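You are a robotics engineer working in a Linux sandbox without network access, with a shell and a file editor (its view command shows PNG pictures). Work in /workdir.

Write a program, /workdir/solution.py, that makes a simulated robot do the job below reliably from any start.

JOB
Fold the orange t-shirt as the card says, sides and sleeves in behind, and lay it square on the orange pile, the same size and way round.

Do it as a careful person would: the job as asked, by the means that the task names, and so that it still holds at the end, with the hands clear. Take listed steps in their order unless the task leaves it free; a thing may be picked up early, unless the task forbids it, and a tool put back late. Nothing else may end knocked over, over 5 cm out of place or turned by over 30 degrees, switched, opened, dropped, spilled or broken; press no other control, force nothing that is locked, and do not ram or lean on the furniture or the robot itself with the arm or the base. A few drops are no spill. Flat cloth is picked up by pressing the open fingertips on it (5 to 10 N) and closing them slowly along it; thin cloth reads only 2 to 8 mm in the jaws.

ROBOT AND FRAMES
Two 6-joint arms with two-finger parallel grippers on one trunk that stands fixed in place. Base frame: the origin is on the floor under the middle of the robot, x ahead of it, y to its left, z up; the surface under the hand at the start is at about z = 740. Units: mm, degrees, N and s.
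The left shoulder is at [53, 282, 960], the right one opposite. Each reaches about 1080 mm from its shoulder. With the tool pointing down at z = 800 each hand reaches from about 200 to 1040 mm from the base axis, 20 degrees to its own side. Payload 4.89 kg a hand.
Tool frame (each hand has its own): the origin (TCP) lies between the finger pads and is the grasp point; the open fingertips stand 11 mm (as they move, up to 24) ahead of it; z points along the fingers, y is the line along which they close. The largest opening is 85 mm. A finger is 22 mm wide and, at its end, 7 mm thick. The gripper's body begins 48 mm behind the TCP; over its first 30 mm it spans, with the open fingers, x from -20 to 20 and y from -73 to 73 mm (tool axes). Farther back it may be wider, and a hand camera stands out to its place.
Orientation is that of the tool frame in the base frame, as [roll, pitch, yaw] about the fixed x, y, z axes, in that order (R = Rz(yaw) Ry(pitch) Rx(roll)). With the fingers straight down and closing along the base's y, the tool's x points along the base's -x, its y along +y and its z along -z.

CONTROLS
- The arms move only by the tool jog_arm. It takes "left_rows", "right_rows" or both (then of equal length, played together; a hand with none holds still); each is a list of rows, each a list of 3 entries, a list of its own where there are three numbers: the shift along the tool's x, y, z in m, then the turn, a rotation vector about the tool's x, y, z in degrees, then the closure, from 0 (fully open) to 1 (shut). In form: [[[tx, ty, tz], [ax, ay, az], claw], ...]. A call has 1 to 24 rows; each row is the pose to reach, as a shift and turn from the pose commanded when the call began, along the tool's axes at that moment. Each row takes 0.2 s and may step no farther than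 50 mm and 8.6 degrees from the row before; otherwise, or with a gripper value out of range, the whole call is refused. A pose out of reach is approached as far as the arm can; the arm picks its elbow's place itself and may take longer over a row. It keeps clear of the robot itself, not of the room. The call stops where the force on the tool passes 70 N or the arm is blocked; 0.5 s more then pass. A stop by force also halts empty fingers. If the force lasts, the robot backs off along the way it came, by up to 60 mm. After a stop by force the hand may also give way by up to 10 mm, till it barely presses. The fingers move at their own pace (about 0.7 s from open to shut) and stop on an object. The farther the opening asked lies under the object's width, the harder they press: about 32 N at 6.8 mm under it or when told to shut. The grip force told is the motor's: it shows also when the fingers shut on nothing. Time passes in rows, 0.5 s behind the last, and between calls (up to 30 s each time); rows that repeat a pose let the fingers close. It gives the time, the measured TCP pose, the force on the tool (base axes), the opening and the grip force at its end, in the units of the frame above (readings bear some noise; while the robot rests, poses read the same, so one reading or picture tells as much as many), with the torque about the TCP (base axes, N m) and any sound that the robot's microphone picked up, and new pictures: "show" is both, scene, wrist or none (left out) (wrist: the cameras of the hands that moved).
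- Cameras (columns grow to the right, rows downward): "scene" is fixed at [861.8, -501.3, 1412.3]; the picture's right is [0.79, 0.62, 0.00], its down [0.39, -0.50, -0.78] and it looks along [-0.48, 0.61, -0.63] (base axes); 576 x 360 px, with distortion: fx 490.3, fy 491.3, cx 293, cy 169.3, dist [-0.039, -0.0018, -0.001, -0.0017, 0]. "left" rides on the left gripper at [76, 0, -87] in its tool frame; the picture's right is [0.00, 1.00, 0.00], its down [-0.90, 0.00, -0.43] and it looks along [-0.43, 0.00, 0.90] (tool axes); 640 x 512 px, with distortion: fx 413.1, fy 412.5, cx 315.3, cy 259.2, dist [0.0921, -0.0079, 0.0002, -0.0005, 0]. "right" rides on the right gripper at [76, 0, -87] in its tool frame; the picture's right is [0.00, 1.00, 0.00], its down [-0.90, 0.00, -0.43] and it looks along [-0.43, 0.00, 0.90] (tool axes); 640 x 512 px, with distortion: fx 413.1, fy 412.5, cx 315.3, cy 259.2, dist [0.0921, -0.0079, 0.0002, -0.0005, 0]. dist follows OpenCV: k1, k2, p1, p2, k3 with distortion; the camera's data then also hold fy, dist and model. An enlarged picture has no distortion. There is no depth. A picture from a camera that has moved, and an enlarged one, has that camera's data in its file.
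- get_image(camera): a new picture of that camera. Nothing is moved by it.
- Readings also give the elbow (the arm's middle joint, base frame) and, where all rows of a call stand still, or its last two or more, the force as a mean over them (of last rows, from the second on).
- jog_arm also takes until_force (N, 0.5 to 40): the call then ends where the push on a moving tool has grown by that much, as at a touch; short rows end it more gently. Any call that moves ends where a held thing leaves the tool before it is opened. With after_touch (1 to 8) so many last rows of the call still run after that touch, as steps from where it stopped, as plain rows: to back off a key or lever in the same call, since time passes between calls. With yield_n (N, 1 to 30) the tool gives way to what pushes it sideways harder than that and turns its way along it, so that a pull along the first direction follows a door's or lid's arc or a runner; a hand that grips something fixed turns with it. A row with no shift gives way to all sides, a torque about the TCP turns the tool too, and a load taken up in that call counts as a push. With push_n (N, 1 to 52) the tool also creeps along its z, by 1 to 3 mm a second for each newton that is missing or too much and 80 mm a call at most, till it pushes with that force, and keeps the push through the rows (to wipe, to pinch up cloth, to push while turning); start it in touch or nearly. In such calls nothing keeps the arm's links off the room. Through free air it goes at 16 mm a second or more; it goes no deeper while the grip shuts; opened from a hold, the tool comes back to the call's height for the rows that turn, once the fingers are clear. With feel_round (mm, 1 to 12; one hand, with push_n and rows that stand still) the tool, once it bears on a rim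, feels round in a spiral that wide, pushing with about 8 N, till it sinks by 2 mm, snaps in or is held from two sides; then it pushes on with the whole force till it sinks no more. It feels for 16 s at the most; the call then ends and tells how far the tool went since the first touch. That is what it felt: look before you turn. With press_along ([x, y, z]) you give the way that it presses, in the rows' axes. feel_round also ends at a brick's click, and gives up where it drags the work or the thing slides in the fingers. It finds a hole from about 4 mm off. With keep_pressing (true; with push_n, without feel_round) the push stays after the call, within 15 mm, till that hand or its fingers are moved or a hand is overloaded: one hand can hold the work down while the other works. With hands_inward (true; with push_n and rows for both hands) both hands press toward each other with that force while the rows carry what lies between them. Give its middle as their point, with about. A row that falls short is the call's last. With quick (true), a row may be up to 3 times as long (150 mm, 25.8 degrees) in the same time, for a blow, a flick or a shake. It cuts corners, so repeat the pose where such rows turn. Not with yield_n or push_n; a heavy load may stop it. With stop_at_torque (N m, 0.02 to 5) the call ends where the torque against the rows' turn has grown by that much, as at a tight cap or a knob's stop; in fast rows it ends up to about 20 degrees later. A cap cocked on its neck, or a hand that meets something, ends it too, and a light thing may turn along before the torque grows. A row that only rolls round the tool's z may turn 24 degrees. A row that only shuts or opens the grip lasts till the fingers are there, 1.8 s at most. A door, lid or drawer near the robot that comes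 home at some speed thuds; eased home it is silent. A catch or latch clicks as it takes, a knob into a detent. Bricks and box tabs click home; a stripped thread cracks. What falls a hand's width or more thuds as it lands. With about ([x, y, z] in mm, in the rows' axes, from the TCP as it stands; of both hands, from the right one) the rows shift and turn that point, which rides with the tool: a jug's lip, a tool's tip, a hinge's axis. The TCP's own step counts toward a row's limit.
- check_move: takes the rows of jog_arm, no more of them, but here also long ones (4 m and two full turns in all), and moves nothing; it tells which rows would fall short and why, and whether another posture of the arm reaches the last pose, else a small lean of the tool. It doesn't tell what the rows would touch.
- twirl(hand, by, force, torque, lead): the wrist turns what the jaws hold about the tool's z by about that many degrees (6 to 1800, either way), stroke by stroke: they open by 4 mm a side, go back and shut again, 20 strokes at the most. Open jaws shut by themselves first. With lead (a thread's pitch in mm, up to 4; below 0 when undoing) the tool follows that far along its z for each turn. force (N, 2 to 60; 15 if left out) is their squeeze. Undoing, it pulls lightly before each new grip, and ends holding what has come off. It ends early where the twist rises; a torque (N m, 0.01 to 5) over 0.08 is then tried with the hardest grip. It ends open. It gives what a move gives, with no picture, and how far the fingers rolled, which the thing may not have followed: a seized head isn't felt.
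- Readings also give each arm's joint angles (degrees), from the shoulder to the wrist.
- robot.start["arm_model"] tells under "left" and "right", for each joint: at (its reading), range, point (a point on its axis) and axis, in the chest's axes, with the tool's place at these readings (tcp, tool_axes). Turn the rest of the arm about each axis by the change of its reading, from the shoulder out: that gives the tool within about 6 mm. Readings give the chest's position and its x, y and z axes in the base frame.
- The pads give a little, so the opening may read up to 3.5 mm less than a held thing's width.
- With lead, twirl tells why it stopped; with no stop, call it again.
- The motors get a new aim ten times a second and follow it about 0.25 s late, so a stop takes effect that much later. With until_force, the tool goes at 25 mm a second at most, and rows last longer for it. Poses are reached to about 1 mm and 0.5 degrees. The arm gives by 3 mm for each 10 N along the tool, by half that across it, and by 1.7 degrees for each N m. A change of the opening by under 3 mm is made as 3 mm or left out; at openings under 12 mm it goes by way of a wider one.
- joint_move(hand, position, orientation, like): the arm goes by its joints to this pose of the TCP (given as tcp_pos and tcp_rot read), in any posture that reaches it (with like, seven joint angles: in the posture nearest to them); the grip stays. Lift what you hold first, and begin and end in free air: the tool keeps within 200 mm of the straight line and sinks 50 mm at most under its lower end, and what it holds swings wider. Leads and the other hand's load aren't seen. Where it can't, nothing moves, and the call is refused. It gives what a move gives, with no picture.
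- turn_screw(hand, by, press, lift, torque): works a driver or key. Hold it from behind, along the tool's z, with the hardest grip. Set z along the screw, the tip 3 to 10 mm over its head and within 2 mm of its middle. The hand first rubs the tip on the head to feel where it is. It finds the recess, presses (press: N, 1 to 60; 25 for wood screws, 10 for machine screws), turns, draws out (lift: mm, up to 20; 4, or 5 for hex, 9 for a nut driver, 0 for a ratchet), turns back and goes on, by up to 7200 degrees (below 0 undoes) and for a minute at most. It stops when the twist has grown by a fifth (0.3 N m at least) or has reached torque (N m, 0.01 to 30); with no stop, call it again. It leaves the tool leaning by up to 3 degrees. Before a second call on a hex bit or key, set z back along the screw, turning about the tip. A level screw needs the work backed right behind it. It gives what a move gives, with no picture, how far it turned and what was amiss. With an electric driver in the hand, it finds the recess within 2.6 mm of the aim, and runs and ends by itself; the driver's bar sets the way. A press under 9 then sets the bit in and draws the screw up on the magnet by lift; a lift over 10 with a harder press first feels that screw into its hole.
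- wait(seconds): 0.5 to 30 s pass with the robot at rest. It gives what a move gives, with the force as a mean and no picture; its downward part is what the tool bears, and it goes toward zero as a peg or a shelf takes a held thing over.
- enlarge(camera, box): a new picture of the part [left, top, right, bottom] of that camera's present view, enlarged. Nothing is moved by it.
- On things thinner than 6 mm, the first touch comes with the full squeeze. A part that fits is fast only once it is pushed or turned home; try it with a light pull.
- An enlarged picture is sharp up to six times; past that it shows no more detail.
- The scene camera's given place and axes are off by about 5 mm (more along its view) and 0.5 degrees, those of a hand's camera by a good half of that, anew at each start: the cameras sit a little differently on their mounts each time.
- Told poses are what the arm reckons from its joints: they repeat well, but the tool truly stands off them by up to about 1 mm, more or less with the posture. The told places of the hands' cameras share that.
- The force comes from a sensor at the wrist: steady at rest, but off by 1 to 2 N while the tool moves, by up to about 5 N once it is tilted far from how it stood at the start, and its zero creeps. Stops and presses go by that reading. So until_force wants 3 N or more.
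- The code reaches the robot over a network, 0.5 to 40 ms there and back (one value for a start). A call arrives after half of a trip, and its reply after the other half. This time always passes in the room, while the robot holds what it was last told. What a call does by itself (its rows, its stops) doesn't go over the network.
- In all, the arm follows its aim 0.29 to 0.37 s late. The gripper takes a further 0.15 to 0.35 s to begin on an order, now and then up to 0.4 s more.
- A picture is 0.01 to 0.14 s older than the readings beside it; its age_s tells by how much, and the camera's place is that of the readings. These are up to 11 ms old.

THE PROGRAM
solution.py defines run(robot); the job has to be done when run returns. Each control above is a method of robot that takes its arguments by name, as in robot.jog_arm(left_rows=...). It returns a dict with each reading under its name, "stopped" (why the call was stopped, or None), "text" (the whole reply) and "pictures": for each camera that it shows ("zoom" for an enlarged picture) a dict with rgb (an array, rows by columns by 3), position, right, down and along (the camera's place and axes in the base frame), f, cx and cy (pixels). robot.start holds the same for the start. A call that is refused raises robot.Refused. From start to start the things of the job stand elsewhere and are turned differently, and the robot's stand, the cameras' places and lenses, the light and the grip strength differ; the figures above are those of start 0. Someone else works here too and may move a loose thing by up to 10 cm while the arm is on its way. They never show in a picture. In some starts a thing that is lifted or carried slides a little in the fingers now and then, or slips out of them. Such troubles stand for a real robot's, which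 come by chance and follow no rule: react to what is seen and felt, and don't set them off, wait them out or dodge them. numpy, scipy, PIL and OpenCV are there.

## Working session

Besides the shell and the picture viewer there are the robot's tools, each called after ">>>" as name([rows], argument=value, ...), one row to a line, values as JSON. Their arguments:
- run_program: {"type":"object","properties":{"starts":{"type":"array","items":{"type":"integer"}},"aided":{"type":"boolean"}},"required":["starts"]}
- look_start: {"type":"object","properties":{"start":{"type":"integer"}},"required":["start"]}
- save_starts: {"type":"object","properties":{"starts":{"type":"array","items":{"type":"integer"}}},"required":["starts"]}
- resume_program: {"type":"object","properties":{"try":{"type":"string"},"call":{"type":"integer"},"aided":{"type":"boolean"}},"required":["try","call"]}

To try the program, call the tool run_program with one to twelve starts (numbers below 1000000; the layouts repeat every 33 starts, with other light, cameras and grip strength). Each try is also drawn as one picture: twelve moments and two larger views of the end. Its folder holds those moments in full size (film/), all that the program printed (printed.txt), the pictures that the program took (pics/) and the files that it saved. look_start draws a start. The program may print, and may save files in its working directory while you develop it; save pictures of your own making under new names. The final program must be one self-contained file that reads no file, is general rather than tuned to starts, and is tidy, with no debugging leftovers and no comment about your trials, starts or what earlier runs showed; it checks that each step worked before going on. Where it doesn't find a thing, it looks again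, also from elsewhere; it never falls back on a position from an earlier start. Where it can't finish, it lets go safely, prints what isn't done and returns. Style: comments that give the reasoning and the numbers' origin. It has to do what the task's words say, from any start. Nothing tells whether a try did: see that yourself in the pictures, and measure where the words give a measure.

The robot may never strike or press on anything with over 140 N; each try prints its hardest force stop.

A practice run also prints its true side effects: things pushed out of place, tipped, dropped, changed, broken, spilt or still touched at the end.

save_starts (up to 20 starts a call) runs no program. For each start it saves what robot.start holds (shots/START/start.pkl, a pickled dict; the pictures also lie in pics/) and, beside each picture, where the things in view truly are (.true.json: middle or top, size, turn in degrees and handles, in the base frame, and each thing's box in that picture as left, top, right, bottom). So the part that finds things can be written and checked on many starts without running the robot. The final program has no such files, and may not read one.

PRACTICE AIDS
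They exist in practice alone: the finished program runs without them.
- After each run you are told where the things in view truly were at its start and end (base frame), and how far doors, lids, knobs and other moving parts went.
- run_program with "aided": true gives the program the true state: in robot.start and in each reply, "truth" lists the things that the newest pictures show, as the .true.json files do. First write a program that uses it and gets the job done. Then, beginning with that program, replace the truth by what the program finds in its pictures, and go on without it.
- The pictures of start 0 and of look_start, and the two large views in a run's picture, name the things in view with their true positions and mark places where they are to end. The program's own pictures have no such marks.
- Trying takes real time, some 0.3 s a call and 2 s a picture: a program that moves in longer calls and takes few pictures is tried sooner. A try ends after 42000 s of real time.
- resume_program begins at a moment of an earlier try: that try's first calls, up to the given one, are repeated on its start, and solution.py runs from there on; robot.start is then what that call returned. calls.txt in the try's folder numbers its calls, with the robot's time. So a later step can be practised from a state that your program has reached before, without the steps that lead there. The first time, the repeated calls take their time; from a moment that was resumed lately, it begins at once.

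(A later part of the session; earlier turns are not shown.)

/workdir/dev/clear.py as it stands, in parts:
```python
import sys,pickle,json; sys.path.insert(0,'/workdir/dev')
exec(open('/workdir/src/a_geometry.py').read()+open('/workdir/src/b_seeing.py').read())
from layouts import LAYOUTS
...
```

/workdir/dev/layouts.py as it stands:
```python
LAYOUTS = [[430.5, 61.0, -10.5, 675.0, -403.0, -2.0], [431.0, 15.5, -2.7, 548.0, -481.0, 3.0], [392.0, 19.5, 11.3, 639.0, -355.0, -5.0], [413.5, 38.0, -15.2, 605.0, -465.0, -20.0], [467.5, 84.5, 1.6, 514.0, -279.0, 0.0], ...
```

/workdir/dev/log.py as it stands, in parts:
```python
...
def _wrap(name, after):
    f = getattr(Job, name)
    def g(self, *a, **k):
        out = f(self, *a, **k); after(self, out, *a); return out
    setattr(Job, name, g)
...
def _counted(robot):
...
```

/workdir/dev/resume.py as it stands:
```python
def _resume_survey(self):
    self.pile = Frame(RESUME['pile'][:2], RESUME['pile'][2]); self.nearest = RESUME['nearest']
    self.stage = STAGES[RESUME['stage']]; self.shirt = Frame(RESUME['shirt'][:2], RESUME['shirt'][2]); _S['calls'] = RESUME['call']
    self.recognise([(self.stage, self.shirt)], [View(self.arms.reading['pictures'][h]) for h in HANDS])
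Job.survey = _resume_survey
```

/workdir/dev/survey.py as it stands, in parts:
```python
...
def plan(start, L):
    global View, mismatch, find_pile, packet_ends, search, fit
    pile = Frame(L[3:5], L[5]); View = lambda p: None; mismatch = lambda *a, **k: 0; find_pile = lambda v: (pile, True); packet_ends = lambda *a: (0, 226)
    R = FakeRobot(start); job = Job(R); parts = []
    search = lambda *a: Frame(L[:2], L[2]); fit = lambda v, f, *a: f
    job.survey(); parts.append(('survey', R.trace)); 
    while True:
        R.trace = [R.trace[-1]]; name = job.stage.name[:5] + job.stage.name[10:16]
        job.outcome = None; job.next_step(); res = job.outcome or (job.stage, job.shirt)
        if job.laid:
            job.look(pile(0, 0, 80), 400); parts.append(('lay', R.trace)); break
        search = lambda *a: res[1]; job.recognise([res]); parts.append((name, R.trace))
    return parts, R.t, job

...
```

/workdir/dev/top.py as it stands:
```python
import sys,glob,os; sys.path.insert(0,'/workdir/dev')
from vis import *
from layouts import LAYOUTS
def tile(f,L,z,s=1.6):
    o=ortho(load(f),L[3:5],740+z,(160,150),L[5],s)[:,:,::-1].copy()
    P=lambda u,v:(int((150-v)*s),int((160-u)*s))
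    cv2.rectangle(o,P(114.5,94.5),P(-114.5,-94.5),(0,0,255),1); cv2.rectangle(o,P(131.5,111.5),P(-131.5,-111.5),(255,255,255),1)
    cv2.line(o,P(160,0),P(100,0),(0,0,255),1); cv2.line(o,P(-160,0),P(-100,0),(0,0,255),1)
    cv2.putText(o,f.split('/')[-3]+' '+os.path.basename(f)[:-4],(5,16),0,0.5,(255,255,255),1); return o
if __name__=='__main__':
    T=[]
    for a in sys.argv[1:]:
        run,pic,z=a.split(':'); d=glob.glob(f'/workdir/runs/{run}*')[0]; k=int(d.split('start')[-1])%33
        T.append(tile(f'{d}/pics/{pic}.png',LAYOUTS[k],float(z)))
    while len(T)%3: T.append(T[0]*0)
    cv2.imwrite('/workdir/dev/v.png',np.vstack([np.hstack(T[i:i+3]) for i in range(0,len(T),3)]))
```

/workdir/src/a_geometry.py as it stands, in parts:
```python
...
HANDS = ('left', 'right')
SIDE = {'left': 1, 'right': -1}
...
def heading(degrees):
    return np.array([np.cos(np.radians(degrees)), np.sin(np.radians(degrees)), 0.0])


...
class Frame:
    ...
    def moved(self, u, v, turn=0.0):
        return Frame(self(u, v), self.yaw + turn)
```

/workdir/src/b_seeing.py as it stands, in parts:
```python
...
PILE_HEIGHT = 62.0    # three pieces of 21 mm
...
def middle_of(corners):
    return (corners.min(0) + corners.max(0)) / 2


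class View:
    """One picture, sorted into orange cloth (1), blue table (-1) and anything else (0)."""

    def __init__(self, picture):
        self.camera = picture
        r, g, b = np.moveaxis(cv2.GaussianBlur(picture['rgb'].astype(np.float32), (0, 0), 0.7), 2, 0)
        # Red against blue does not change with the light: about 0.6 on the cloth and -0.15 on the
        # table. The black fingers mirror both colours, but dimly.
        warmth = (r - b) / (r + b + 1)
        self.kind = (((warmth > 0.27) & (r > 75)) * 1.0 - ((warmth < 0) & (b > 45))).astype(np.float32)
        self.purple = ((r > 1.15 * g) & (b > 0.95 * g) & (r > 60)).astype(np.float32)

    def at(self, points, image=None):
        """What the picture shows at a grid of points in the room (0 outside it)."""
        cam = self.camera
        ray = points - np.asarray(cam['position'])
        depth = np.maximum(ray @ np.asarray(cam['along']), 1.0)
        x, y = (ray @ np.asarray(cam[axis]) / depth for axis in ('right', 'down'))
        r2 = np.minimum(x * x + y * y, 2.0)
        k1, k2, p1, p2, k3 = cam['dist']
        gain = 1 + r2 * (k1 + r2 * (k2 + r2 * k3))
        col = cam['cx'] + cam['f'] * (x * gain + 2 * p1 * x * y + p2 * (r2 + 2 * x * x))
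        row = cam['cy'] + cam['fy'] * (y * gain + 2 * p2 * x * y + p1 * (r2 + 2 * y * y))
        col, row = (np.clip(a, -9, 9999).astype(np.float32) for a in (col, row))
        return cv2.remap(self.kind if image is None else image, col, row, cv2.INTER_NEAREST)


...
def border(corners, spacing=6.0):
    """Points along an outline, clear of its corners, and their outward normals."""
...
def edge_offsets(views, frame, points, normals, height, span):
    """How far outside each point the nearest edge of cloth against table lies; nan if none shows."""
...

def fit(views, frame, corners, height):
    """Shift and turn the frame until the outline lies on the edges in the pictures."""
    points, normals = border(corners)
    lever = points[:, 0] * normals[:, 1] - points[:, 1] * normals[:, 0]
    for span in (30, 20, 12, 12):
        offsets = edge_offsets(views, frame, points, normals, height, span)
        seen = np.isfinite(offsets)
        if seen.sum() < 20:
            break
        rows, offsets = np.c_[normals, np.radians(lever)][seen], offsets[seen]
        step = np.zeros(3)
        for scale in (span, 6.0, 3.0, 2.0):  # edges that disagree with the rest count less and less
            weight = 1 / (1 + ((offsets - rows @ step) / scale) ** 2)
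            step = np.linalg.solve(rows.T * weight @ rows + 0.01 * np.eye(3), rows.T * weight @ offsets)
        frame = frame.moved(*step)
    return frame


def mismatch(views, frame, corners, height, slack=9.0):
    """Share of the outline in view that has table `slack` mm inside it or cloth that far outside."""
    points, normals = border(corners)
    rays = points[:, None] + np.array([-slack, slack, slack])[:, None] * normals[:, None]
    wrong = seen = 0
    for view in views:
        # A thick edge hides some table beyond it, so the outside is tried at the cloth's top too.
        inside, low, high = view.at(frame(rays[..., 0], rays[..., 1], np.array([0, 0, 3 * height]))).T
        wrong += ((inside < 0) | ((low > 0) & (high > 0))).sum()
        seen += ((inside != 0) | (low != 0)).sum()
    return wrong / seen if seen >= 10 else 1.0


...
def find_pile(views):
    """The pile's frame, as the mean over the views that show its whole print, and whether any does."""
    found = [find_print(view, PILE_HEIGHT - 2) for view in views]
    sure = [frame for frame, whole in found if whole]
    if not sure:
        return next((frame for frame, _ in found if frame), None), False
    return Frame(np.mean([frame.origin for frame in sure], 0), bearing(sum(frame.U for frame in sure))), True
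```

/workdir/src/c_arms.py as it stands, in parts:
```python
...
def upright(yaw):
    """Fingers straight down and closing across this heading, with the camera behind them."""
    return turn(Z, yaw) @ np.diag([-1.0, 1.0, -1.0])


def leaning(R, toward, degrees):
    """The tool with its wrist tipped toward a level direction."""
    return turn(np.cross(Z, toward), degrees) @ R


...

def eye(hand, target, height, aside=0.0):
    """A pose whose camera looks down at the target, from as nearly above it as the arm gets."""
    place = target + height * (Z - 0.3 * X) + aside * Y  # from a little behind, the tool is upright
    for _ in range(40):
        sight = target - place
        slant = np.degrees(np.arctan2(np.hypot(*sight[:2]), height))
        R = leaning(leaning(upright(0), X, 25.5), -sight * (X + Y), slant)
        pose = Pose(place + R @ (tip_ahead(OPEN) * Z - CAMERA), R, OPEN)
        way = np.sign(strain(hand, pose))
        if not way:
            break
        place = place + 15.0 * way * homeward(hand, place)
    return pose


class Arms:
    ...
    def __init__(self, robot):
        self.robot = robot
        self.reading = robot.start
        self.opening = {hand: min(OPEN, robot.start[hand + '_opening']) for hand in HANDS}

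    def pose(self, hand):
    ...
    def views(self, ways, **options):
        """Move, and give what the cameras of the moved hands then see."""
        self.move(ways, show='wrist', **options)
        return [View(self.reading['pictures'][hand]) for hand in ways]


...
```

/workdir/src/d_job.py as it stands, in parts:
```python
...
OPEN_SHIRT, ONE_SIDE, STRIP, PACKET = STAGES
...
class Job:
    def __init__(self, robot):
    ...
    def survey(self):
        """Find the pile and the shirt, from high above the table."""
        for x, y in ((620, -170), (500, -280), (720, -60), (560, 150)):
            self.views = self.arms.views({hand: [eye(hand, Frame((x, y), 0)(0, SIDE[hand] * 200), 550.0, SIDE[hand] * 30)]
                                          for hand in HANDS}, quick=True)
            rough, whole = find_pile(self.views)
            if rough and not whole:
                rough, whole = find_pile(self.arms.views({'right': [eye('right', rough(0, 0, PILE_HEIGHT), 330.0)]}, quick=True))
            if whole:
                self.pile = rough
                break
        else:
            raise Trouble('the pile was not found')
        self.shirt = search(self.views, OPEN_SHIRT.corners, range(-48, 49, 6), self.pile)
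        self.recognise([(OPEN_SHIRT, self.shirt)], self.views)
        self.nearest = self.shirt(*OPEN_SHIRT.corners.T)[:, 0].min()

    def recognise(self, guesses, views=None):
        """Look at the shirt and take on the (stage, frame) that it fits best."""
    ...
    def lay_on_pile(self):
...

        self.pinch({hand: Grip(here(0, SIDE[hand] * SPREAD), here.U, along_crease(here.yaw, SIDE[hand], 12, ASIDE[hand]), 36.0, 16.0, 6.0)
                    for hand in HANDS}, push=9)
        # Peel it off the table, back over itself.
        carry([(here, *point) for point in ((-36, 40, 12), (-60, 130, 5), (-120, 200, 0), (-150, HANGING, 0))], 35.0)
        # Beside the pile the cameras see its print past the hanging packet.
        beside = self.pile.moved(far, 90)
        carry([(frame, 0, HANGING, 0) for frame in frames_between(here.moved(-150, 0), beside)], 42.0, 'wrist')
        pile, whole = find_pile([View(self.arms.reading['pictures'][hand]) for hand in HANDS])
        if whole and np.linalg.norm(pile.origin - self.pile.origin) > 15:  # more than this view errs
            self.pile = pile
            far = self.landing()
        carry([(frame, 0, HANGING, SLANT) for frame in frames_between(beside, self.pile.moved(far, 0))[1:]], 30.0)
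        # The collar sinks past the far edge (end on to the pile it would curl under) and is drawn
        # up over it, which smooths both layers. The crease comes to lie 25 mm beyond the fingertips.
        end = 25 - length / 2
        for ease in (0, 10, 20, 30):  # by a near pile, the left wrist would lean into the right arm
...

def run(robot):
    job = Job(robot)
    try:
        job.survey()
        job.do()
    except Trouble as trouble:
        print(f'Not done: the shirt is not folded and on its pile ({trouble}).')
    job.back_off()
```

View /workdir/dev/a.png

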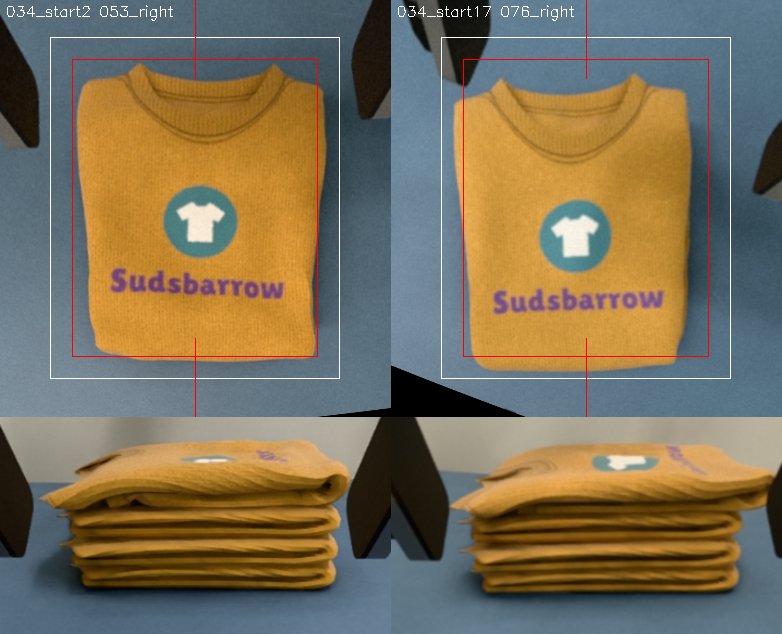

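View /workdir/dev/v.png

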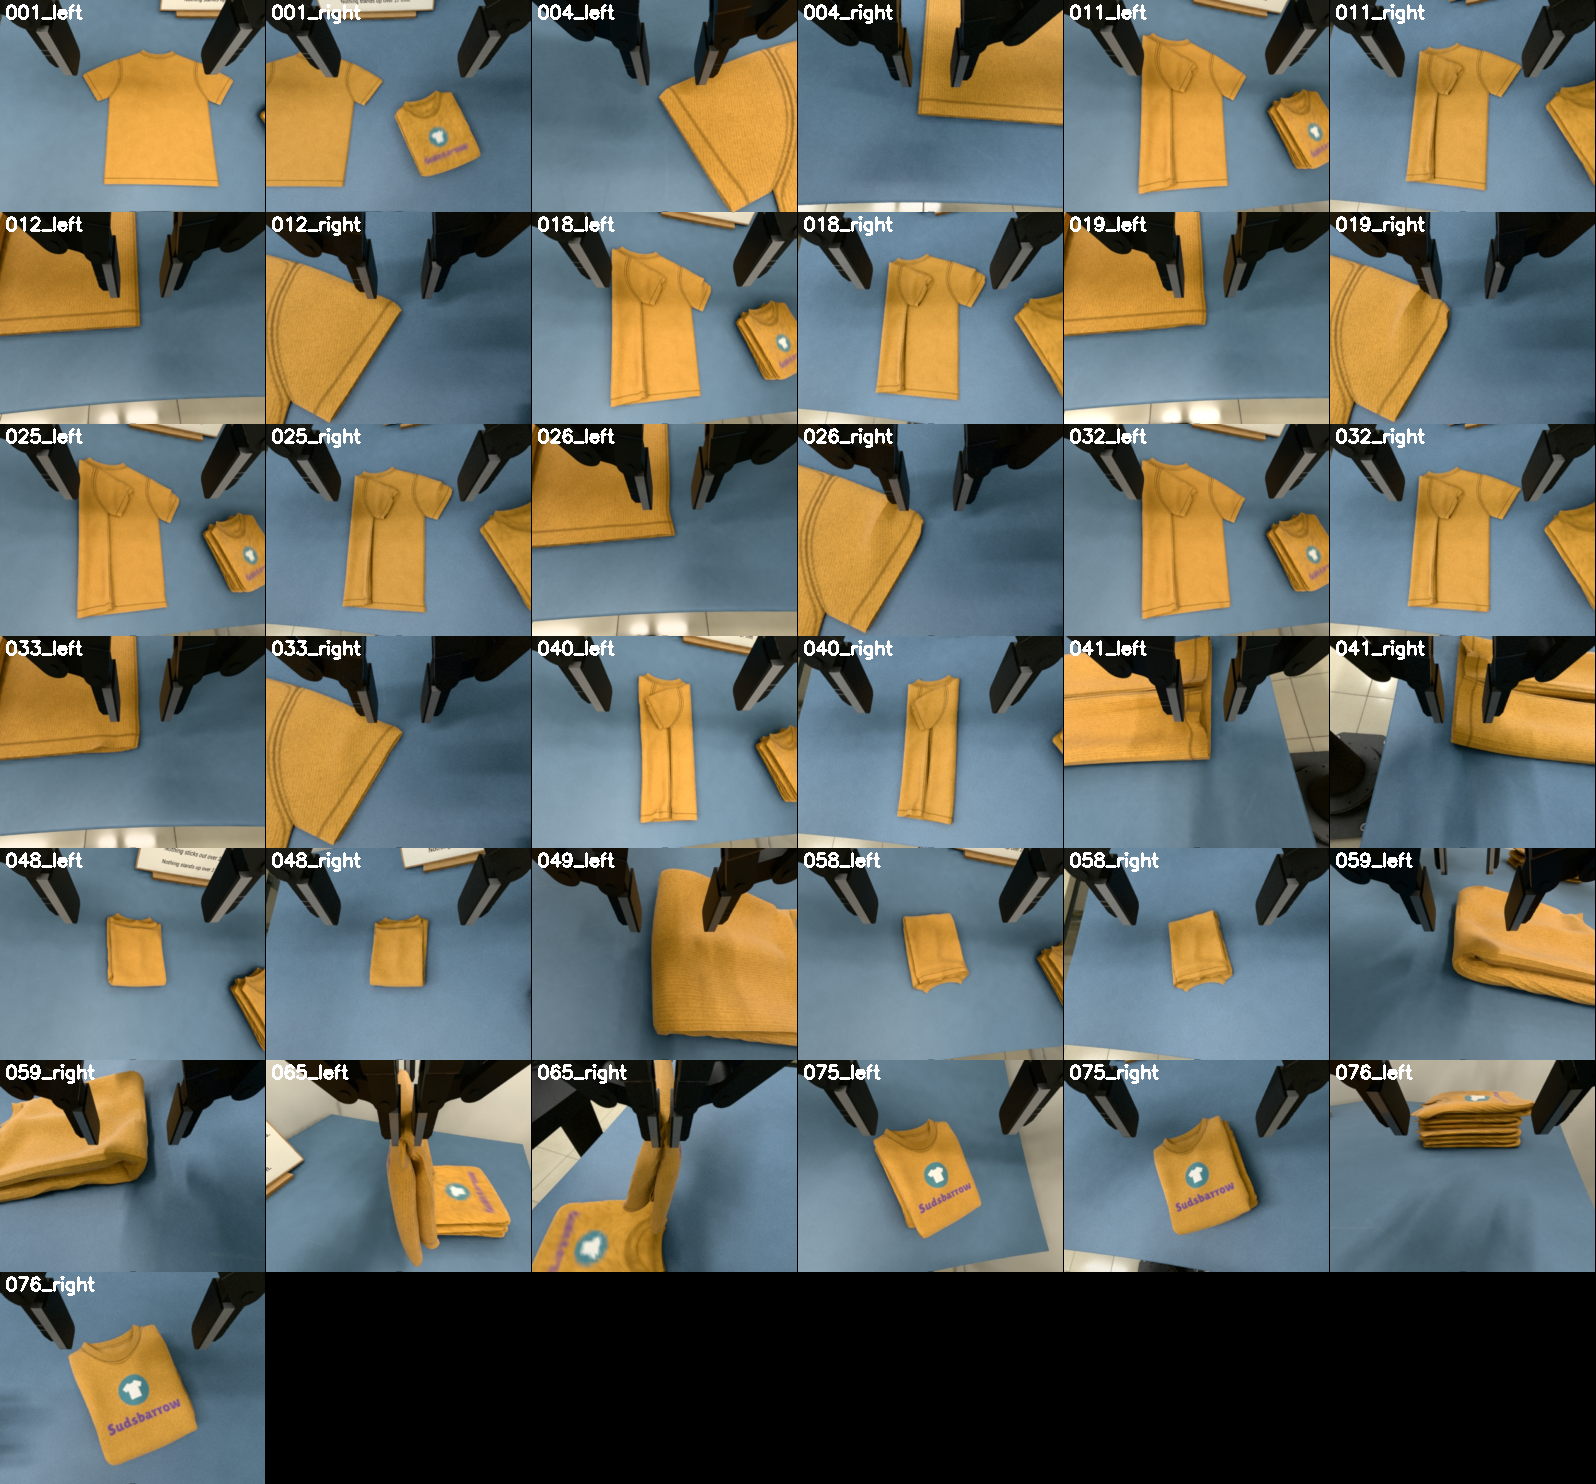

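```bash
cd /workdir && python3 - <<'EOF'
def sub(f, a, b):
    s = open(f).read(); assert s.count(a) == 1, (f, a, s.count(a)); open(f, 'w').write(s.replace(a, b))
B, C, D = 'src/b_seeing.py', 'src/c_arms.py', 'src/d_job.py'
sub(B, '''    def __init__(self, picture):
        self.camera = picture
''', '''    def __init__(self, picture, offset):
        self.camera = picture
        self.axes = np.array([picture['right'], picture['down'], picture['along']])
        self.offset = offset  # how far the camera sits off its told place, in those axes
''')
sub(B, '''    def at(self, points, image=None):''', '''    def place(self):
        return self.camera['position'] + self.offset @ self.axes

    def at(self, points, image=None):''')
sub(B, '''        ray = points - np.asarray(cam['position'])
        depth = np.maximum(ray @ np.asarray(cam['along']), 1.0)
        x, y = (ray @ np.asarray(cam[axis]) / depth for axis in ('right', 'down'))
''', '''        x, y, depth = np.moveaxis((points - self.place()) @ self.axes.T, -1, 0)
        x, y = x / np.maximum(depth, 1.0), y / np.maximum(depth, 1.0)
''')
s = open(B).read()
a, b = s.index('def fit(views'), s.index('def mismatch(')
s = s[:a] + '''def best_step(rows, offsets, span):
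    """Least squares in which edges that disagree with the rest count less and less."""
    step = np.zeros(rows.shape[1])
    for scale in (span, 6.0, 3.0, 2.0):
        weight = 1 / (1 + ((offsets - rows @ step) / scale) ** 2)
        step = np.linalg.solve(rows.T * weight @ rows + 0.3 * np.eye(len(step)), rows.T * weight @ offsets)
    return step


def frame_rows(points, normals):
    """How far each point moves outward as its frame shifts by 1 mm each way, or turns by a degree."""
    return np.c_[normals, np.radians(points[:, 0] * normals[:, 1] - points[:, 1] * normals[:, 0])]


def fit(views, frame, corners, height):
    """Shift and turn the frame until the outline lies on the edges in the pictures."""
    points, normals = border(corners)
    for span in (30, 20, 12, 12):
        offsets = edge_offsets(views, frame, points, normals, height, span)
        seen = np.isfinite(offsets)
        if seen.sum() < 20:
            break
        frame = frame.moved(*best_step(frame_rows(points, normals)[seen], offsets[seen], span))
    return frame


def camera_offset(views, frame, corners, height):
    """How far a camera sits off its told place, from its views of a thing that lay still.

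    The error turns with the hand while the thing does not, which tells the two apart.
    """
    points, normals = border(corners)
    outward = normals @ (frame.U, frame.V)
    rows, offsets = [], []
    for view in views:
        ray = frame(*points.T, height) - view.place()
        # A camera that truly stands farther along a normal, or higher, shows that edge farther in.
        inward = outward - ((outward * ray).sum(1) / ray[:, 2])[:, None] * Z
        rows.append(np.c_[frame_rows(points, normals), -inward @ view.axes.T])
        offsets.append(edge_offsets([view], frame, points, normals, height, 15))
    rows, offsets = np.concatenate(rows), np.concatenate(offsets)
    seen = np.isfinite(offsets)
    return best_step(rows[seen], offsets[seen], 15)[3:]


''' + s[b:]
open(B, 'w').write(s)
sub(C, '''def eye(hand, target, height, aside=0.0):''', '''def eye(hand, target, height, aside=0.0, yaw=0.0):''')
sub(C, '''leaning(upright(0), X, 25.5), -sight''', '''leaning(upright(yaw), heading(yaw), 25.5), -sight''')
sub(C, '''        self.reading = robot.start
''', '''        self.reading = robot.start
        self.camera_offset = {hand: np.zeros(3) for hand in HANDS}
''')
sub(C, '''        return [View(self.reading['pictures'][hand]) for hand in ways]
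''', '''        return [self.view(hand) for hand in ways]

    def view(self, hand):
        return View(self.reading['pictures'][hand], self.camera_offset[hand])
''')
sub(D, "find_pile([View(self.arms.reading['pictures'][hand]) for hand in HANDS])", "find_pile([self.arms.view(hand) for hand in HANDS])")
sub(D, '''        self.nearest = self.shirt(*OPEN_SHIRT.corners.T)[:, 0].min()
''', '''        self.calibrate()
        self.nearest = self.shirt(*OPEN_SHIRT.corners.T)[:, 0].min()

    def calibrate(self):
        """The cameras err by up to 5 mm at the table. Turned three ways over the shirt, they show how."""
        middle = self.shirt(*middle_of(OPEN_SHIRT.corners))
        looks = [self.arms.views({hand: [eye(hand, middle, 480.0, SIDE[hand] * apart, -SIDE[hand] * yaw)] for hand in HANDS}, quick=True)
                 for yaw, apart in ((150, 170.0), (75, 230.0), (0, 150.0))]
        for hand, views in zip(HANDS, zip(*looks)):
            self.arms.camera_offset[hand] = camera_offset(views, self.shirt, OPEN_SHIRT.corners, OPEN_SHIRT.height)
        self.recognise([(OPEN_SHIRT, self.shirt)], [self.arms.view(hand) for hand in HANDS])
''')
sub('dev/resume.py', "[View(self.arms.reading['pictures'][h]) for h in HANDS]", "[self.arms.view(h) for h in HANDS]")
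sub('dev/resume.py', "    self.recognise(", "    self.arms.camera_offset = dict(zip(HANDS, np.array(RESUME.get('offsets', np.zeros((2, 3))), float)))\n    self.recognise(")
sub('dev/survey.py', "View = lambda p: None;", "View = lambda *p: None; camera_offset = lambda *a: np.zeros(3);")
sub('dev/survey.py', "global View,", "global camera_offset, View,")
open('dev/log.py', 'a').write('''_wrap('calibrate', lambda job, out: print('   offsets', [np.round(job.arms.camera_offset[h], 1).tolist() for h in HANDS]))
''')
open('dev/cal.py', 'w').write('''def run(robot):
    job = Job(_counted(robot)); job.survey()
    for yaw, h in ((0, 330.0), (150, 330.0), (0, 480.0)):
        find_pile(job.arms.views({'right': [eye('right', job.pile(0, 0, PILE_HEIGHT), h, 0.0, yaw)]}, quick=True))
''')
EOF
python3 dev/build.py log cal
```

```text
911 lines
```

>>> run_program(starts=[17,2,5,32,21,40], aided=true)

```text
start 17: the program ran to its end; ended at 16 s after 7 calls; force stops 0; side effects: none; picture: runs/035_start17/film.png
truly, at the start (base frame, mm): orange t-shirt middle [608.0, -47.0, 742.0], its own corners (two of the hem, then the upper outer ends) [[372.0, -208.0, 742.0], [381.0, 125.0, 742.0], [730.0, 202.0, 743.0], [716.0, -303.0, 743.0]], the middle of its top edge [811.0, -53.0, 742.0], 100% lying open; folded orange t-shirt middle [531.0, -477.0, 792.0], turned -70.0 degrees; folded orange t-shirt middle [535.0, -473.0, 771.0], turned -69.0 degrees; folded orange t-shirt middle [532.0, -479.0, 750.0], turned -71.0 degrees
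truly, at the end (base frame, mm): orange t-shirt middle [608.0, -47.0, 742.0], its own corners (two of the hem, then the upper outer ends) [[372.0, -208.0, 742.0], [381.0, 125.0, 742.0], [730.0, 202.0, 743.0], [716.0, -303.0, 743.0]], the middle of its top edge [811.0, -53.0, 742.0], 100% lying open; folded orange t-shirt middle [531.0, -477.0, 792.0], turned -70.0 degrees; folded orange t-shirt middle [535.0, -473.0, 771.0], turned -69.0 degrees; folded orange t-shirt middle [532.0, -479.0, 750.0], turned -71.0 degrees
      print False None 
      print True [ 528.8 -473.    20.9] err [-0.7  4.5  0.9]
      mismatch 0.00 refit 
SEEN open shirt [377.1 -46.6] -1.4 t 1.5 call 1 edges  [-2,-2,-2,-2,-2] [-1,-1,-1,0,0] [1,1,2,1,1] [0,0,0,2,1] [0,0,0,-1,-1] [-2,-2,-2,-2,-2] [0,0,0,1,1]
      seen truth own [[-1, -161, 2], [0, 172, 2], [347, 257, 3], [345, -248, 3]] neck [434, 4, 2] corners [[347, 257, 3], [0, 172, 2], [-1, -161, 2], [345, -248, 3]] top 8.0
      mismatch 0.00 refit 
SEEN open shirt [377.  -42.7] -1.4 t 8.3 call 4 edges  [-1,-1,-1,-1,-1] [0,0,0,1,1] [0,2,4,2,1] [1,2,2,2,2] [1,1,0,1,0] [-1,-1,-1,-1,-1] [0,0,0,0,0]
      seen truth own [[-1, -165, 2], [0, 168, 2], [347, 253, 3], [345, -252, 3]] neck [434, 0, 2] corners [[347, 253, 3], [0, 168, 2], [-1, -165, 2], [345, -252, 3]] top 8.0
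   offsets [[5.4, 0.9, 1.3], [-1.6, 0.0, -3.7]]
      print True [ 528.1 -476.2   20.5] err [-2.5  1.8  0.5]
      print True [ 528.  -474.9   20.6] err [-2.1  3.   0.6]
      print True [ 527.9 -476.    20.5] err [-2.5  2.   0.5]

start 2: the program ran to its end; ended at 18 s after 8 calls; force stops 0; side effects: none; picture: runs/035_start2/film.png
truly, at the start (base frame, mm): orange t-shirt middle [619.0, 65.0, 742.0], its own corners (two of the hem, then the upper outer ends) [[425.0, -144.0, 742.0], [359.0, 183.0, 742.0], [682.0, 335.0, 743.0], [781.0, -160.0, 743.0]], the middle of its top edge [818.0, 105.0, 742.0], 100% lying open; folded orange t-shirt middle [639.0, -355.0, 792.0], turned -95.0 degrees; folded orange t-shirt middle [645.0, -353.0, 771.0], turned -93.0 degrees; folded orange t-shirt middle [639.0, -361.0, 750.0], turned -96.0 degrees
truly, at the end (base frame, mm): orange t-shirt middle [619.0, 65.0, 742.0], its own corners (two of the hem, then the upper outer ends) [[425.0, -144.0, 742.0], [359.0, 183.0, 742.0], [682.0, 335.0, 743.0], [781.0, -160.0, 743.0]], the middle of its top edge [818.0, 105.0, 742.0], 100% lying open; folded orange t-shirt middle [639.0, -355.0, 792.0], turned -95.0 degrees; folded orange t-shirt middle [645.0, -353.0, 771.0], turned -93.0 degrees; folded orange t-shirt middle [639.0, -361.0, 750.0], turned -96.0 degrees
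      print False [ 640.8 -309.8    0. ] err [-2.2 45.2  5. ]
      print False [ 638.3 -321.9    0. ] err [-3.6 32.9  5. ]
      print True [ 636.3 -356.2   -4.4] err [-2.6 -1.4  0.6]
      mismatch 0.00 refit 
SEEN open shirt [393.7  23. ] 11.0 t 3.6 call 2 edges  [0,1,1,2,2] [2,2,3,3,3] [4,5,4,None,3] [2,2,4,2,2] [1,2,2,2,2] [1,1,2,2,2] [1,2,0,0,0]
      seen truth own [[-1, -170, 2], [-4, 164, 2], [342, 251, 3], [345, -253, 3]] neck [432, 0, 2] corners [[345, -253, 3], [342, 251, 3], [-4, 164, 2], [-1, -170, 2]] top 8.0
      mismatch 0.00 refit 
SEEN open shirt [392.7  20.1] 11.3 t 10.4 call 5 edges  [-1,-1,-1,-1,-1] [0,0,0,0,0] [2,2,2,1,0] [0,2,2,2,1] [None,0,1,0,1] [-1,-2,-2,-1,-1] [0,0,0,0,0]
      seen truth own [[-1, -167, 2], [-1, 166, 2], [345, 252, 3], [345, -253, 3]] neck [434, 0, 2] corners [[345, -253, 3], [345, 252, 3], [-1, 166, 2], [-1, -167, 2]] top 8.0
   offsets [[-4.1, -2.3, 0.1], [4.8, 1.9, 5.2]]
      print True [ 638.5 -351.5   -4.4] err [-0.8  3.4  0.6]
      print True [ 635.3 -352.8   -4.3] err [-3.9  1.9  0.7]
      print False [ 641.  -316.2    0. ] err [-1.4 38.8  5. ]

start 5: the program crashed; ended at 13 s after 6 calls; force stops 0; side effects: none; picture: runs/035_start5/film.png
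truly, at the start (base frame, mm): orange t-shirt middle [520.0, -61.0, 742.0], its own corners (two of the hem, then the upper outer ends) [[283.0, -219.0, 742.0], [295.0, 114.0, 742.0], [644.0, 187.0, 743.0], [626.0, -318.0, 743.0]], the middle of its top edge [723.0, -69.0, 742.0], 100% lying open; folded orange t-shirt middle [521.0, -560.0, 792.0], turned -115.0 degrees; folded orange t-shirt middle [526.0, -555.0, 771.0], turned -114.0 degrees; folded orange t-shirt middle [518.0, -557.0, 750.0], turned -117.0 degrees
truly, at the end (base frame, mm): orange t-shirt middle [520.0, -61.0, 742.0], its own corners (two of the hem, then the upper outer ends) [[283.0, -219.0, 742.0], [295.0, 114.0, 742.0], [644.0, 187.0, 743.0], [626.0, -318.0, 743.0]], the middle of its top edge [723.0, -69.0, 742.0], 100% lying open; folded orange t-shirt middle [521.0, -560.0, 792.0], turned -115.0 degrees; folded orange t-shirt middle [526.0, -555.0, 771.0], turned -114.0 degrees; folded orange t-shirt middle [518.0, -557.0, 750.0], turned -117.0 degrees
      print False None 
      print True [ 523.6 -557.2  -25.1] err [ 1.2  3.6 -0.1]
      mismatch 0.01 refit 
SEEN open shirt [292.  -53.5] -1.8 t 1.6 call 1 edges  [0,-1,-1,-1,-1] [1,0,1,1,1] [-1,0,0,-1,0] [0,2,2,2,1] [1,2,2,1,2] [-1,-1,-2,-2,-2] [None,None,None,None,None]
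      seen truth own [[-4, -166, 2], [-2, 167, 2], [344, 251, 3], [342, -254, 3]] neck [431, -2, 2] corners [[344, 251, 3], [-2, 167, 2], [-4, -166, 2], [342, -254, 3]] top 8.0
      mismatch 0.00 refit 
SEEN open shirt [289.2 -53. ] -1.9 t 8.3 call 4 edges  [-1,-2,-1,-1,-1] [1,0,1,1,1] [3,3,2,2,1] [0,1,2,2,None] [1,1,1,1,0] [-1,-1,-1,-1,-1] [0,0,0,0,0]
      seen truth own [[-1, -166, 2], [0, 167, 2], [346, 252, 3], [346, -253, 3]] neck [434, -1, 2] corners [[346, 252, 3], [0, 167, 2], [-1, -166, 2], [346, -253, 3]] top 8.0
   offsets [[-0.5, 1.8, 0.4], [-0.2, -4.3, 7.2]]
      print True [ 519.5 -557.3  -24.8] err [-2.5  1.8  0.2]
   !! right hand out of reach, approached as far as the arm can: row 8 (row 8: joint 6 at its end (1 is at the shoulder); short by 4.0 mm and 12.0 degrees)
Traceback (most recent call last):
  File "solution.py", line 910, in run
    find_pile(job.arms.views({'right': [eye('right', job.pile(0, 0, PILE_HEIGHT), h, 0.0, yaw)]}, quick=True))
              ~~~~~~~~~~~~~~^^^^^^^^^^^^^^^^^^^^^^^^^^^^^^^^^^^^^^^^^^^^^^^^^^^^^^^^^^^^^^^^^^^^^^^^^^^^^^^^^
  File "solution.py", line 478, in views
    self.move(ways, show='wrist', **options)
    ~~~~~~~~~^^^^^^^^^^^^^^^^^^^^^^^^^^^^^^^
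  File "solution.py", line 474, in move
    raise Trouble('a pose was out of reach')
<run_path>.Trouble: a pose was out of reach

start 32: the program ran to its end; ended at 16 s after 7 calls; force stops 0; side effects: none; picture: runs/035_start32/film.png
truly, at the start (base frame, mm): orange t-shirt middle [717.0, -91.0, 742.0], its own corners (two of the hem, then the upper outer ends) [[496.0, -271.0, 742.0], [476.0, 62.0, 742.0], [817.0, 168.0, 743.0], [847.0, -336.0, 743.0]], the middle of its top edge [920.0, -79.0, 742.0], 100% lying open; folded orange t-shirt middle [805.0, -470.0, 792.0], turned -71.0 degrees; folded orange t-shirt middle [809.0, -465.0, 771.0], turned -70.0 degrees; folded orange t-shirt middle [806.0, -471.0, 750.0], turned -72.0 degrees
truly, at the end (base frame, mm): orange t-shirt middle [717.0, -91.0, 742.0], its own corners (two of the hem, then the upper outer ends) [[496.0, -271.0, 742.0], [476.0, 62.0, 742.0], [817.0, 168.0, 743.0], [847.0, -336.0, 743.0]], the middle of its top edge [920.0, -79.0, 742.0], 100% lying open; folded orange t-shirt middle [805.0, -470.0, 792.0], turned -71.0 degrees; folded orange t-shirt middle [809.0, -465.0, 771.0], turned -70.0 degrees; folded orange t-shirt middle [806.0, -471.0, 750.0], turned -72.0 degrees
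      print False None 
      print True [ 800.6 -467.8   19. ] 
      mismatch 0.00 refit 
SEEN open shirt [ 483.8 -107.4] 3.9 t 1.7 call 1 edges  [-1,-1,-1,0,-1] [-1,-2,-1,-2,-2] [-3,-3,0,2,0] [0,4,4,4,4] [0,-1,-1,-1,-3] [-2,-2,-2,-2,-2] [1,0,0,-1,-1]
      seen truth own [[1, -164, 2], [4, 170, 2], [351, 252, 3], [347, -253, 3]] neck [437, -1, 2] corners [[347, -253, 3], [351, 252, 3], [4, 170, 2], [1, -164, 2]] top 8.0
      mismatch 0.00 refit 
SEEN open shirt [ 486.1 -104.6] 3.3 t 8.5 call 4 edges  [-1,-1,-1,-1,-1] [1,0,0,0,0] [1,3,3,1,0] [0,2,2,2,2] [1,1,1,0,1] [-1,-1,-1,-1,0] [0,0,0,0,0]
      seen truth own [[0, -167, 2], [0, 167, 2], [346, 253, 3], [347, -252, 3]] neck [435, 0, 2] corners [[347, -252, 3], [346, 253, 3], [0, 167, 2], [0, -167, 2]] top 8.0
   offsets [[3.4, 6.0, 0.8], [-0.3, -0.4, 1.7]]
      print True [ 802.1 -467.7   19.2] err [-2.   3.1  0.2]
      print True [ 801.4 -467.7   19.2] err [-2.7  3.4  0.2]
      print True [ 801.8 -467.5   19.2] err [-2.2  3.4  0.2]

start 21: the program ran to its end; ended at 16 s after 7 calls; force stops 0; side effects: none; picture: runs/035_start21/film.png
truly, at the start (base frame, mm): orange t-shirt middle [561.0, 130.0, 742.0], its own corners (two of the hem, then the upper outer ends) [[367.0, -79.0, 742.0], [301.0, 247.0, 742.0], [623.0, 400.0, 743.0], [724.0, -94.0, 743.0]], the middle of its top edge [760.0, 171.0, 742.0], 100% lying open; folded orange t-shirt middle [523.0, -271.0, 792.0], turned -73.0 degrees; folded orange t-shirt middle [527.0, -264.0, 771.0], turned -72.0 degrees; folded orange t-shirt middle [524.0, -270.0, 750.0], turned -74.0 degrees
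truly, at the end (base frame, mm): orange t-shirt middle [561.0, 130.0, 742.0], its own corners (two of the hem, then the upper outer ends) [[367.0, -79.0, 742.0], [301.0, 247.0, 742.0], [623.0, 400.0, 743.0], [724.0, -94.0, 743.0]], the middle of its top edge [760.0, 171.0, 742.0], 100% lying open; folded orange t-shirt middle [523.0, -271.0, 792.0], turned -73.0 degrees; folded orange t-shirt middle [527.0, -264.0, 771.0], turned -72.0 degrees; folded orange t-shirt middle [524.0, -270.0, 750.0], turned -74.0 degrees
      print False [ 517.7 -267.1    0. ] err [ -3.9   5.2 -17. ]
      print True [ 522.6 -269.4   17.3] err [0.1 1.7 0.3]
      mismatch 0.00 refit 
SEEN open shirt [337.1  83.5] 11.5 t 1.9 call 1 edges  [-1,-1,-1,-1,-1] [1,1,0,1,1] [3,3,3,2,2] [2,3,4,4,2] [1,0,0,0,-1] [0,-1,-1,-1,0] [1,2,2,2,None]
      seen truth own [[-3, -165, 2], [-3, 167, 2], [343, 253, 3], [344, -251, 3]] neck [432, 2, 2] corners [[344, -251, 3], [343, 253, 3], [-3, 167, 2], [-3, -165, 2]] top 8.0
      mismatch 0.00 refit 
SEEN open shirt [334.5  84.3] 11.3 t 8.8 call 4 edges  [-2,-2,-2,-2,-1] [0,0,1,0,0] [2,2,2,1,1] [1,2,2,2,2] [1,1,1,2,1] [-2,-2,-2,-2,-2] [0,0,0,0,1]
      seen truth own [[0, -166, 2], [-1, 166, 2], [345, 253, 3], [347, -251, 3]] neck [434, 1, 2] corners [[347, -251, 3], [345, 253, 3], [-1, 166, 2], [0, -166, 2]] top 8.0
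   offsets [[0.3, -1.9, 2.6], [-0.1, -2.6, 1.0]]
      print True [ 518.8 -268.1   17.4] err [-3.2  4.   0.4]
      print True [ 520.4 -268.8   17.4] err [-1.8  2.9  0.4]
      print True [ 518.9 -268.7   17.6] err [-3.2  3.4  0.6]

start 40: the program ran to its end; ended at 16 s after 7 calls; force stops 0; side effects: none; picture: runs/035_start40/film.png
truly, at the start (base frame, mm): orange t-shirt middle [619.0, -32.0, 742.0], its own corners (two of the hem, then the upper outer ends) [[346.0, -114.0, 742.0], [454.0, 201.0, 742.0], [810.0, 169.0, 743.0], [645.0, -308.0, 743.0]], the middle of its top edge [811.0, -98.0, 742.0], 100% lying open; folded orange t-shirt middle [613.0, -468.0, 792.0], turned -66.0 degrees; folded orange t-shirt middle [616.0, -466.0, 771.0], turned -65.0 degrees; folded orange t-shirt middle [614.0, -472.0, 750.0], turned -68.0 degrees
truly, at the end (base frame, mm): orange t-shirt middle [619.0, -32.0, 742.0], its own corners (two of the hem, then the upper outer ends) [[346.0, -114.0, 742.0], [454.0, 201.0, 742.0], [810.0, 169.0, 743.0], [645.0, -308.0, 743.0]], the middle of its top edge [811.0, -98.0, 742.0], 100% lying open; folded orange t-shirt middle [613.0, -468.0, 792.0], turned -66.0 degrees; folded orange t-shirt middle [616.0, -466.0, 771.0], turned -65.0 degrees; folded orange t-shirt middle [614.0, -472.0, 750.0], turned -68.0 degrees
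      print False None 
      print True [ 614.2 -467.5   24.4] err [1.3 0.  0.4]
      mismatch 0.00 refit 
SEEN open shirt [401.5  44.5] -18.9 t 1.5 call 1 edges  [1,1,1,1,1] [1,1,1,1,1] [4,5,4,4,3] [4,4,4,4,4] [1,1,1,1,1] [1,1,1,1,1] [1,1,2,2,2]
      seen truth own [[-1, -168, 2], [-1, 165, 2], [346, 250, 3], [345, -255, 3]] neck [434, -2, 2] corners [[346, 250, 3], [-1, 165, 2], [-1, -168, 2], [345, -255, 3]] top 8.0
      mismatch 0.00 refit 
SEEN open shirt [401.6  44. ] -18.8 t 8.2 call 4 edges  [-2,-2,-2,-2,-2] [1,1,1,1,1] [2,3,3,2,0] [-2,0,2,2,1] [1,1,0,0,0] [-1,-1,-1,-1,-1] [0,0,0,0,0]
      seen truth own [[-2, -167, 2], [-1, 166, 2], [347, 250, 3], [344, -255, 3]] neck [433, -3, 2] corners [[347, 250, 3], [-1, 166, 2], [-2, -167, 2], [344, -255, 3]] top 8.0
   offsets [[-0.9, -0.3, 3.3], [2.9, -2.0, 4.2]]
      print True [ 612.8 -465.7   24.4] err [0.8 2.2 0.4]
      print True [ 611.5 -464.2   24.3] err [0.1 4.1 0.3]
      print True [ 612.2 -465.5   24.1] err [0.3 2.6 0.1]
```

```bash
cd /workdir; for d in runs/035_start*; do echo $d; grep -v mismatch $d/printed.txt | cut -c1-200 | sed 's/corners.*//'; done
```

```text
runs/035_start17
      print False None 
      print True [ 528.8 -473.    20.9] err [-0.7  4.5  0.9]
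SEEN open shirt [377.1 -46.6] -1.4 t 1.5 call 1 edges  [-2,-2,-2,-2,-2] [-1,-1,-1,0,0] [1,1,2,1,1] [0,0,0,2,1] [0,0,0,-1,-1] [-2,-2,-2,-2,-2] [0,0,0,1,1]
      seen truth own [[-1, -161, 2], [0, 172, 2], [347, 257, 3], [345, -248, 3]] neck [434, 4, 2] 
SEEN open shirt [377.  -42.7] -1.4 t 8.3 call 4 edges  [-1,-1,-1,-1,-1] [0,0,0,1,1] [0,2,4,2,1] [1,2,2,2,2] [1,1,0,1,0] [-1,-1,-1,-1,-1] [0,0,0,0,0]
      seen truth own [[-1, -165, 2], [0, 168, 2], [347, 253, 3], [345, -252, 3]] neck [434, 0, 2] 
   offsets [[5.4, 0.9, 1.3], [-1.6, 0.0, -3.7]]
      print True [ 528.1 -476.2   20.5] err [-2.5  1.8  0.5]
      print True [ 528.  -474.9   20.6] err [-2.1  3.   0.6]
      print True [ 527.9 -476.    20.5] err [-2.5  2.   0.5]
runs/035_start2
      print False [ 640.8 -309.8    0. ] err [-2.2 45.2  5. ]
      print False [ 638.3 -321.9    0. ] err [-3.6 32.9  5. ]
      print True [ 636.3 -356.2   -4.4] err [-2.6 -1.4  0.6]
SEEN open shirt [393.7  23. ] 11.0 t 3.6 call 2 edges  [0,1,1,2,2] [2,2,3,3,3] [4,5,4,None,3] [2,2,4,2,2] [1,2,2,2,2] [1,1,2,2,2] [1,2,0,0,0]
      seen truth own [[-1, -170, 2], [-4, 164, 2], [342, 251, 3], [345, -253, 3]] neck [432, 0, 2] 
SEEN open shirt [392.7  20.1] 11.3 t 10.4 call 5 edges  [-1,-1,-1,-1,-1] [0,0,0,0,0] [2,2,2,1,0] [0,2,2,2,1] [None,0,1,0,1] [-1,-2,-2,-1,-1] [0,0,0,0,0]
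      seen truth own [[-1, -167, 2], [-1, 166, 2], [345, 252, 3], [345, -253, 3]] neck [434, 0, 2] 
   offsets [[-4.1, -2.3, 0.1], [4.8, 1.9, 5.2]]
      print True [ 638.5 -351.5   -4.4] err [-0.8  3.4  0.6]
      print True [ 635.3 -352.8   -4.3] err [-3.9  1.9  0.7]
      print False [ 641.  -316.2    0. ] err [-1.4 38.8  5. ]
runs/035_start21
      print False [ 517.7 -267.1    0. ] err [ -3.9   5.2 -17. ]
      print True [ 522.6 -269.4   17.3] err [0.1 1.7 0.3]
SEEN open shirt [337.1  83.5] 11.5 t 1.9 call 1 edges  [-1,-1,-1,-1,-1] [1,1,0,1,1] [3,3,3,2,2] [2,3,4,4,2] [1,0,0,0,-1] [0,-1,-1,-1,0] [1,2,2,2,None]
      seen truth own [[-3, -165, 2], [-3, 167, 2], [343, 253, 3], [344, -251, 3]] neck [432, 2, 2] 
SEEN open shirt [334.5  84.3] 11.3 t 8.8 call 4 edges  [-2,-2,-2,-2,-1] [0,0,1,0,0] [2,2,2,1,1] [1,2,2,2,2] [1,1,1,2,1] [-2,-2,-2,-2,-2] [0,0,0,0,1]
      seen truth own [[0, -166, 2], [-1, 166, 2], [345, 253, 3], [347, -251, 3]] neck [434, 1, 2] 
   offsets [[0.3, -1.9, 2.6], [-0.1, -2.6, 1.0]]
      print True [ 518.8 -268.1   17.4] err [-3.2  4.   0.4]
      print True [ 520.4 -268.8   17.4] err [-1.8  2.9  0.4]
      print True [ 518.9 -268.7   17.6] err [-3.2  3.4  0.6]
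runs/035_start32
      print False None 
      print True [ 800.6 -467.8   19. ] 
SEEN open shirt [ 483.8 -107.4] 3.9 t 1.7 call 1 edges  [-1,-1,-1,0,-1] [-1,-2,-1,-2,-2] [-3,-3,0,2,0] [0,4,4,4,4] [0,-1,-1,-1,-3] [-2,-2,-2,-2,-2] [1,0,0,-1,-1]
      seen truth own [[1, -164, 2], [4, 170, 2], [351, 252, 3], [347, -253, 3]] neck [437, -1, 2] 
SEEN open shirt [ 486.1 -104.6] 3.3 t 8.5 call 4 edges  [-1,-1,-1,-1,-1] [1,0,0,0,0] [1,3,3,1,0] [0,2,2,2,2] [1,1,1,0,1] [-1,-1,-1,-1,0] [0,0,0,0,0]
      seen truth own [[0, -167, 2], [0, 167, 2], [346, 253, 3], [347, -252, 3]] neck [435, 0, 2] 
   offsets [[3.4, 6.0, 0.8], [-0.3, -0.4, 1.7]]
      print True [ 802.1 -467.7   19.2] err [-2.   3.1  0.2]
      print True [ 801.4 -467.7   19.2] err [-2.7  3.4  0.2]
      print True [ 801.8 -467.5   19.2] err [-2.2  3.4  0.2]
runs/035_start40
      print False None 
      print True [ 614.2 -467.5   24.4] err [1.3 0.  0.4]
SEEN open shirt [401.5  44.5] -18.9 t 1.5 call 1 edges  [1,1,1,1,1] [1,1,1,1,1] [4,5,4,4,3] [4,4,4,4,4] [1,1,1,1,1] [1,1,1,1,1] [1,1,2,2,2]
      seen truth own [[-1, -168, 2], [-1, 165, 2], [346, 250, 3], [345, -255, 3]] neck [434, -2, 2] 
SEEN open shirt [401.6  44. ] -18.8 t 8.2 call 4 edges  [-2,-2,-2,-2,-2] [1,1,1,1,1] [2,3,3,2,0] [-2,0,2,2,1] [1,1,0,0,0] [-1,-1,-1,-1,-1] [0,0,0,0,0]
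      seen truth own [[-2, -167, 2], [-1, 166, 2], [347, 250, 3], [344, -255, 3]] neck [433, -3, 2] 
   offsets [[-0.9, -0.3, 3.3], [2.9, -2.0, 4.2]]
      print True [ 612.8 -465.7   24.4] err [0.8 2.2 0.4]
      print True [ 611.5 -464.2   24.3] err [0.1 4.1 0.3]
      print True [ 612.2 -465.5   24.1] err [0.3 2.6 0.1]
runs/035_start5
      print False None 
      print True [ 523.6 -557.2  -25.1] err [ 1.2  3.6 -0.1]
SEEN open shirt [292.  -53.5] -1.8 t 1.6 call 1 edges  [0,-1,-1,-1,-1] [1,0,1,1,1] [-1,0,0,-1,0] [0,2,2,2,1] [1,2,2,1,2] [-1,-1,-2,-2,-2] [None,None,None,None,None]
      seen truth own [[-4, -166, 2], [-2, 167, 2], [344, 251, 3], [342, -254, 3]] neck [431, -2, 2] 
SEEN open shirt [289.2 -53. ] -1.9 t 8.3 call 4 edges  [-1,-2,-1,-1,-1] [1,0,1,1,1] [3,3,2,2,1] [0,1,2,2,None] [1,1,1,1,0] [-1,-1,-1,-1,-1] [0,0,0,0,0]
      seen truth own [[-1, -166, 2], [0, 167, 2], [346, 252, 3], [346, -253, 3]] neck [434, -1, 2] 
   offsets [[-0.5, 1.8, 0.4], [-0.2, -4.3, 7.2]]
      print True [ 519.5 -557.3  -24.8] err [-2.5  1.8  0.2]
   !! right hand out of reach, approached as far as the arm can: row 8 (row 8: joint 6 at its end (1 is at the shoulder); short by 4.0 mm and 12.0 degrees)
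Traceback (most recent call last):
  File "solution.py", line 910, in run
    find_pile(job.arms.views({'right': [eye('right', job.pile(0, 0, PILE_HEIGHT), h, 0.0, yaw)]}, quick=True))
              ~~~~~~~~~~~~~~^^^^^^^^^^^^^^^^^^^^^^^^^^^^^^^^^^^^^^^^^^^^^^^^^^^^^^^^^^^^^^^^^^^^^^^^^^^^^^^^^
  File "solution.py", line 478, in views
    self.move(ways, show='wrist', **options)
    ~~~~~~~~~^^^^^^^^^^^^^^^^^^^^^^^^^^^^^^^
  File "solution.py", line 474, in move
    raise Trouble('a pose was out of reach')
<run_path>.Trouble: a pose was out of reach
```

```bash
cd /workdir && ls runs/035_start17/pics runs/035_start32/pics | tr '\n' ' '; python3 - <<'EOF'
import sys,glob; sys.path.insert(0,'dev')
from top import *
T=[]
for k,off in ((17,[-1.6,0,-3.7]),(32,[-0.3,-0.4,1.7]),(21,[-0.1,-2.6,1.0])):
    f=sorted(glob.glob(f'runs/035_start{k}/pics/*_right.png'))[-3]
    import top,vis
    l=vis.load
    def load2(p):
        c=l(p); c['position']=c['position']+off[0]*c['right']+off[1]*c['down']+off[2]*c['along']; return c
    top.load=load2
    T.append(tile('/workdir/'+f,LAYOUTS[k],56))
cv2.imwrite('dev/v.png',np.hstack(T))
EOF
```

```text
runs/035_start17/pics: 000_left.json 000_left.png 000_right.json 000_right.png 000_scene.json 000_scene.png 001_left.json 001_left.png 001_right.json 001_right.png 002_left.json 002_left.png 002_right.json 002_right.png 003_left.json 003_left.png 003_right.json 003_right.png 005_left.json 005_left.png 005_right.json 005_right.png 006_right.json 006_right.png 007_right.json 007_right.png 009_right.json 009_right.png  runs/035_start32/pics: 000_left.json 000_left.png 000_right.json 000_right.png 000_scene.json 000_scene.png 001_left.json 001_left.png 001_right.json 001_right.png 002_left.json 002_left.png 002_right.json 002_right.png 003_left.json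 003_left.png 003_right.json 003_right.png 005_left.json 005_left.png 005_right.json 005_right.png 006_right.json 006_right.png 007_right.json 007_right.png 009_right.json 009_right.png 
```

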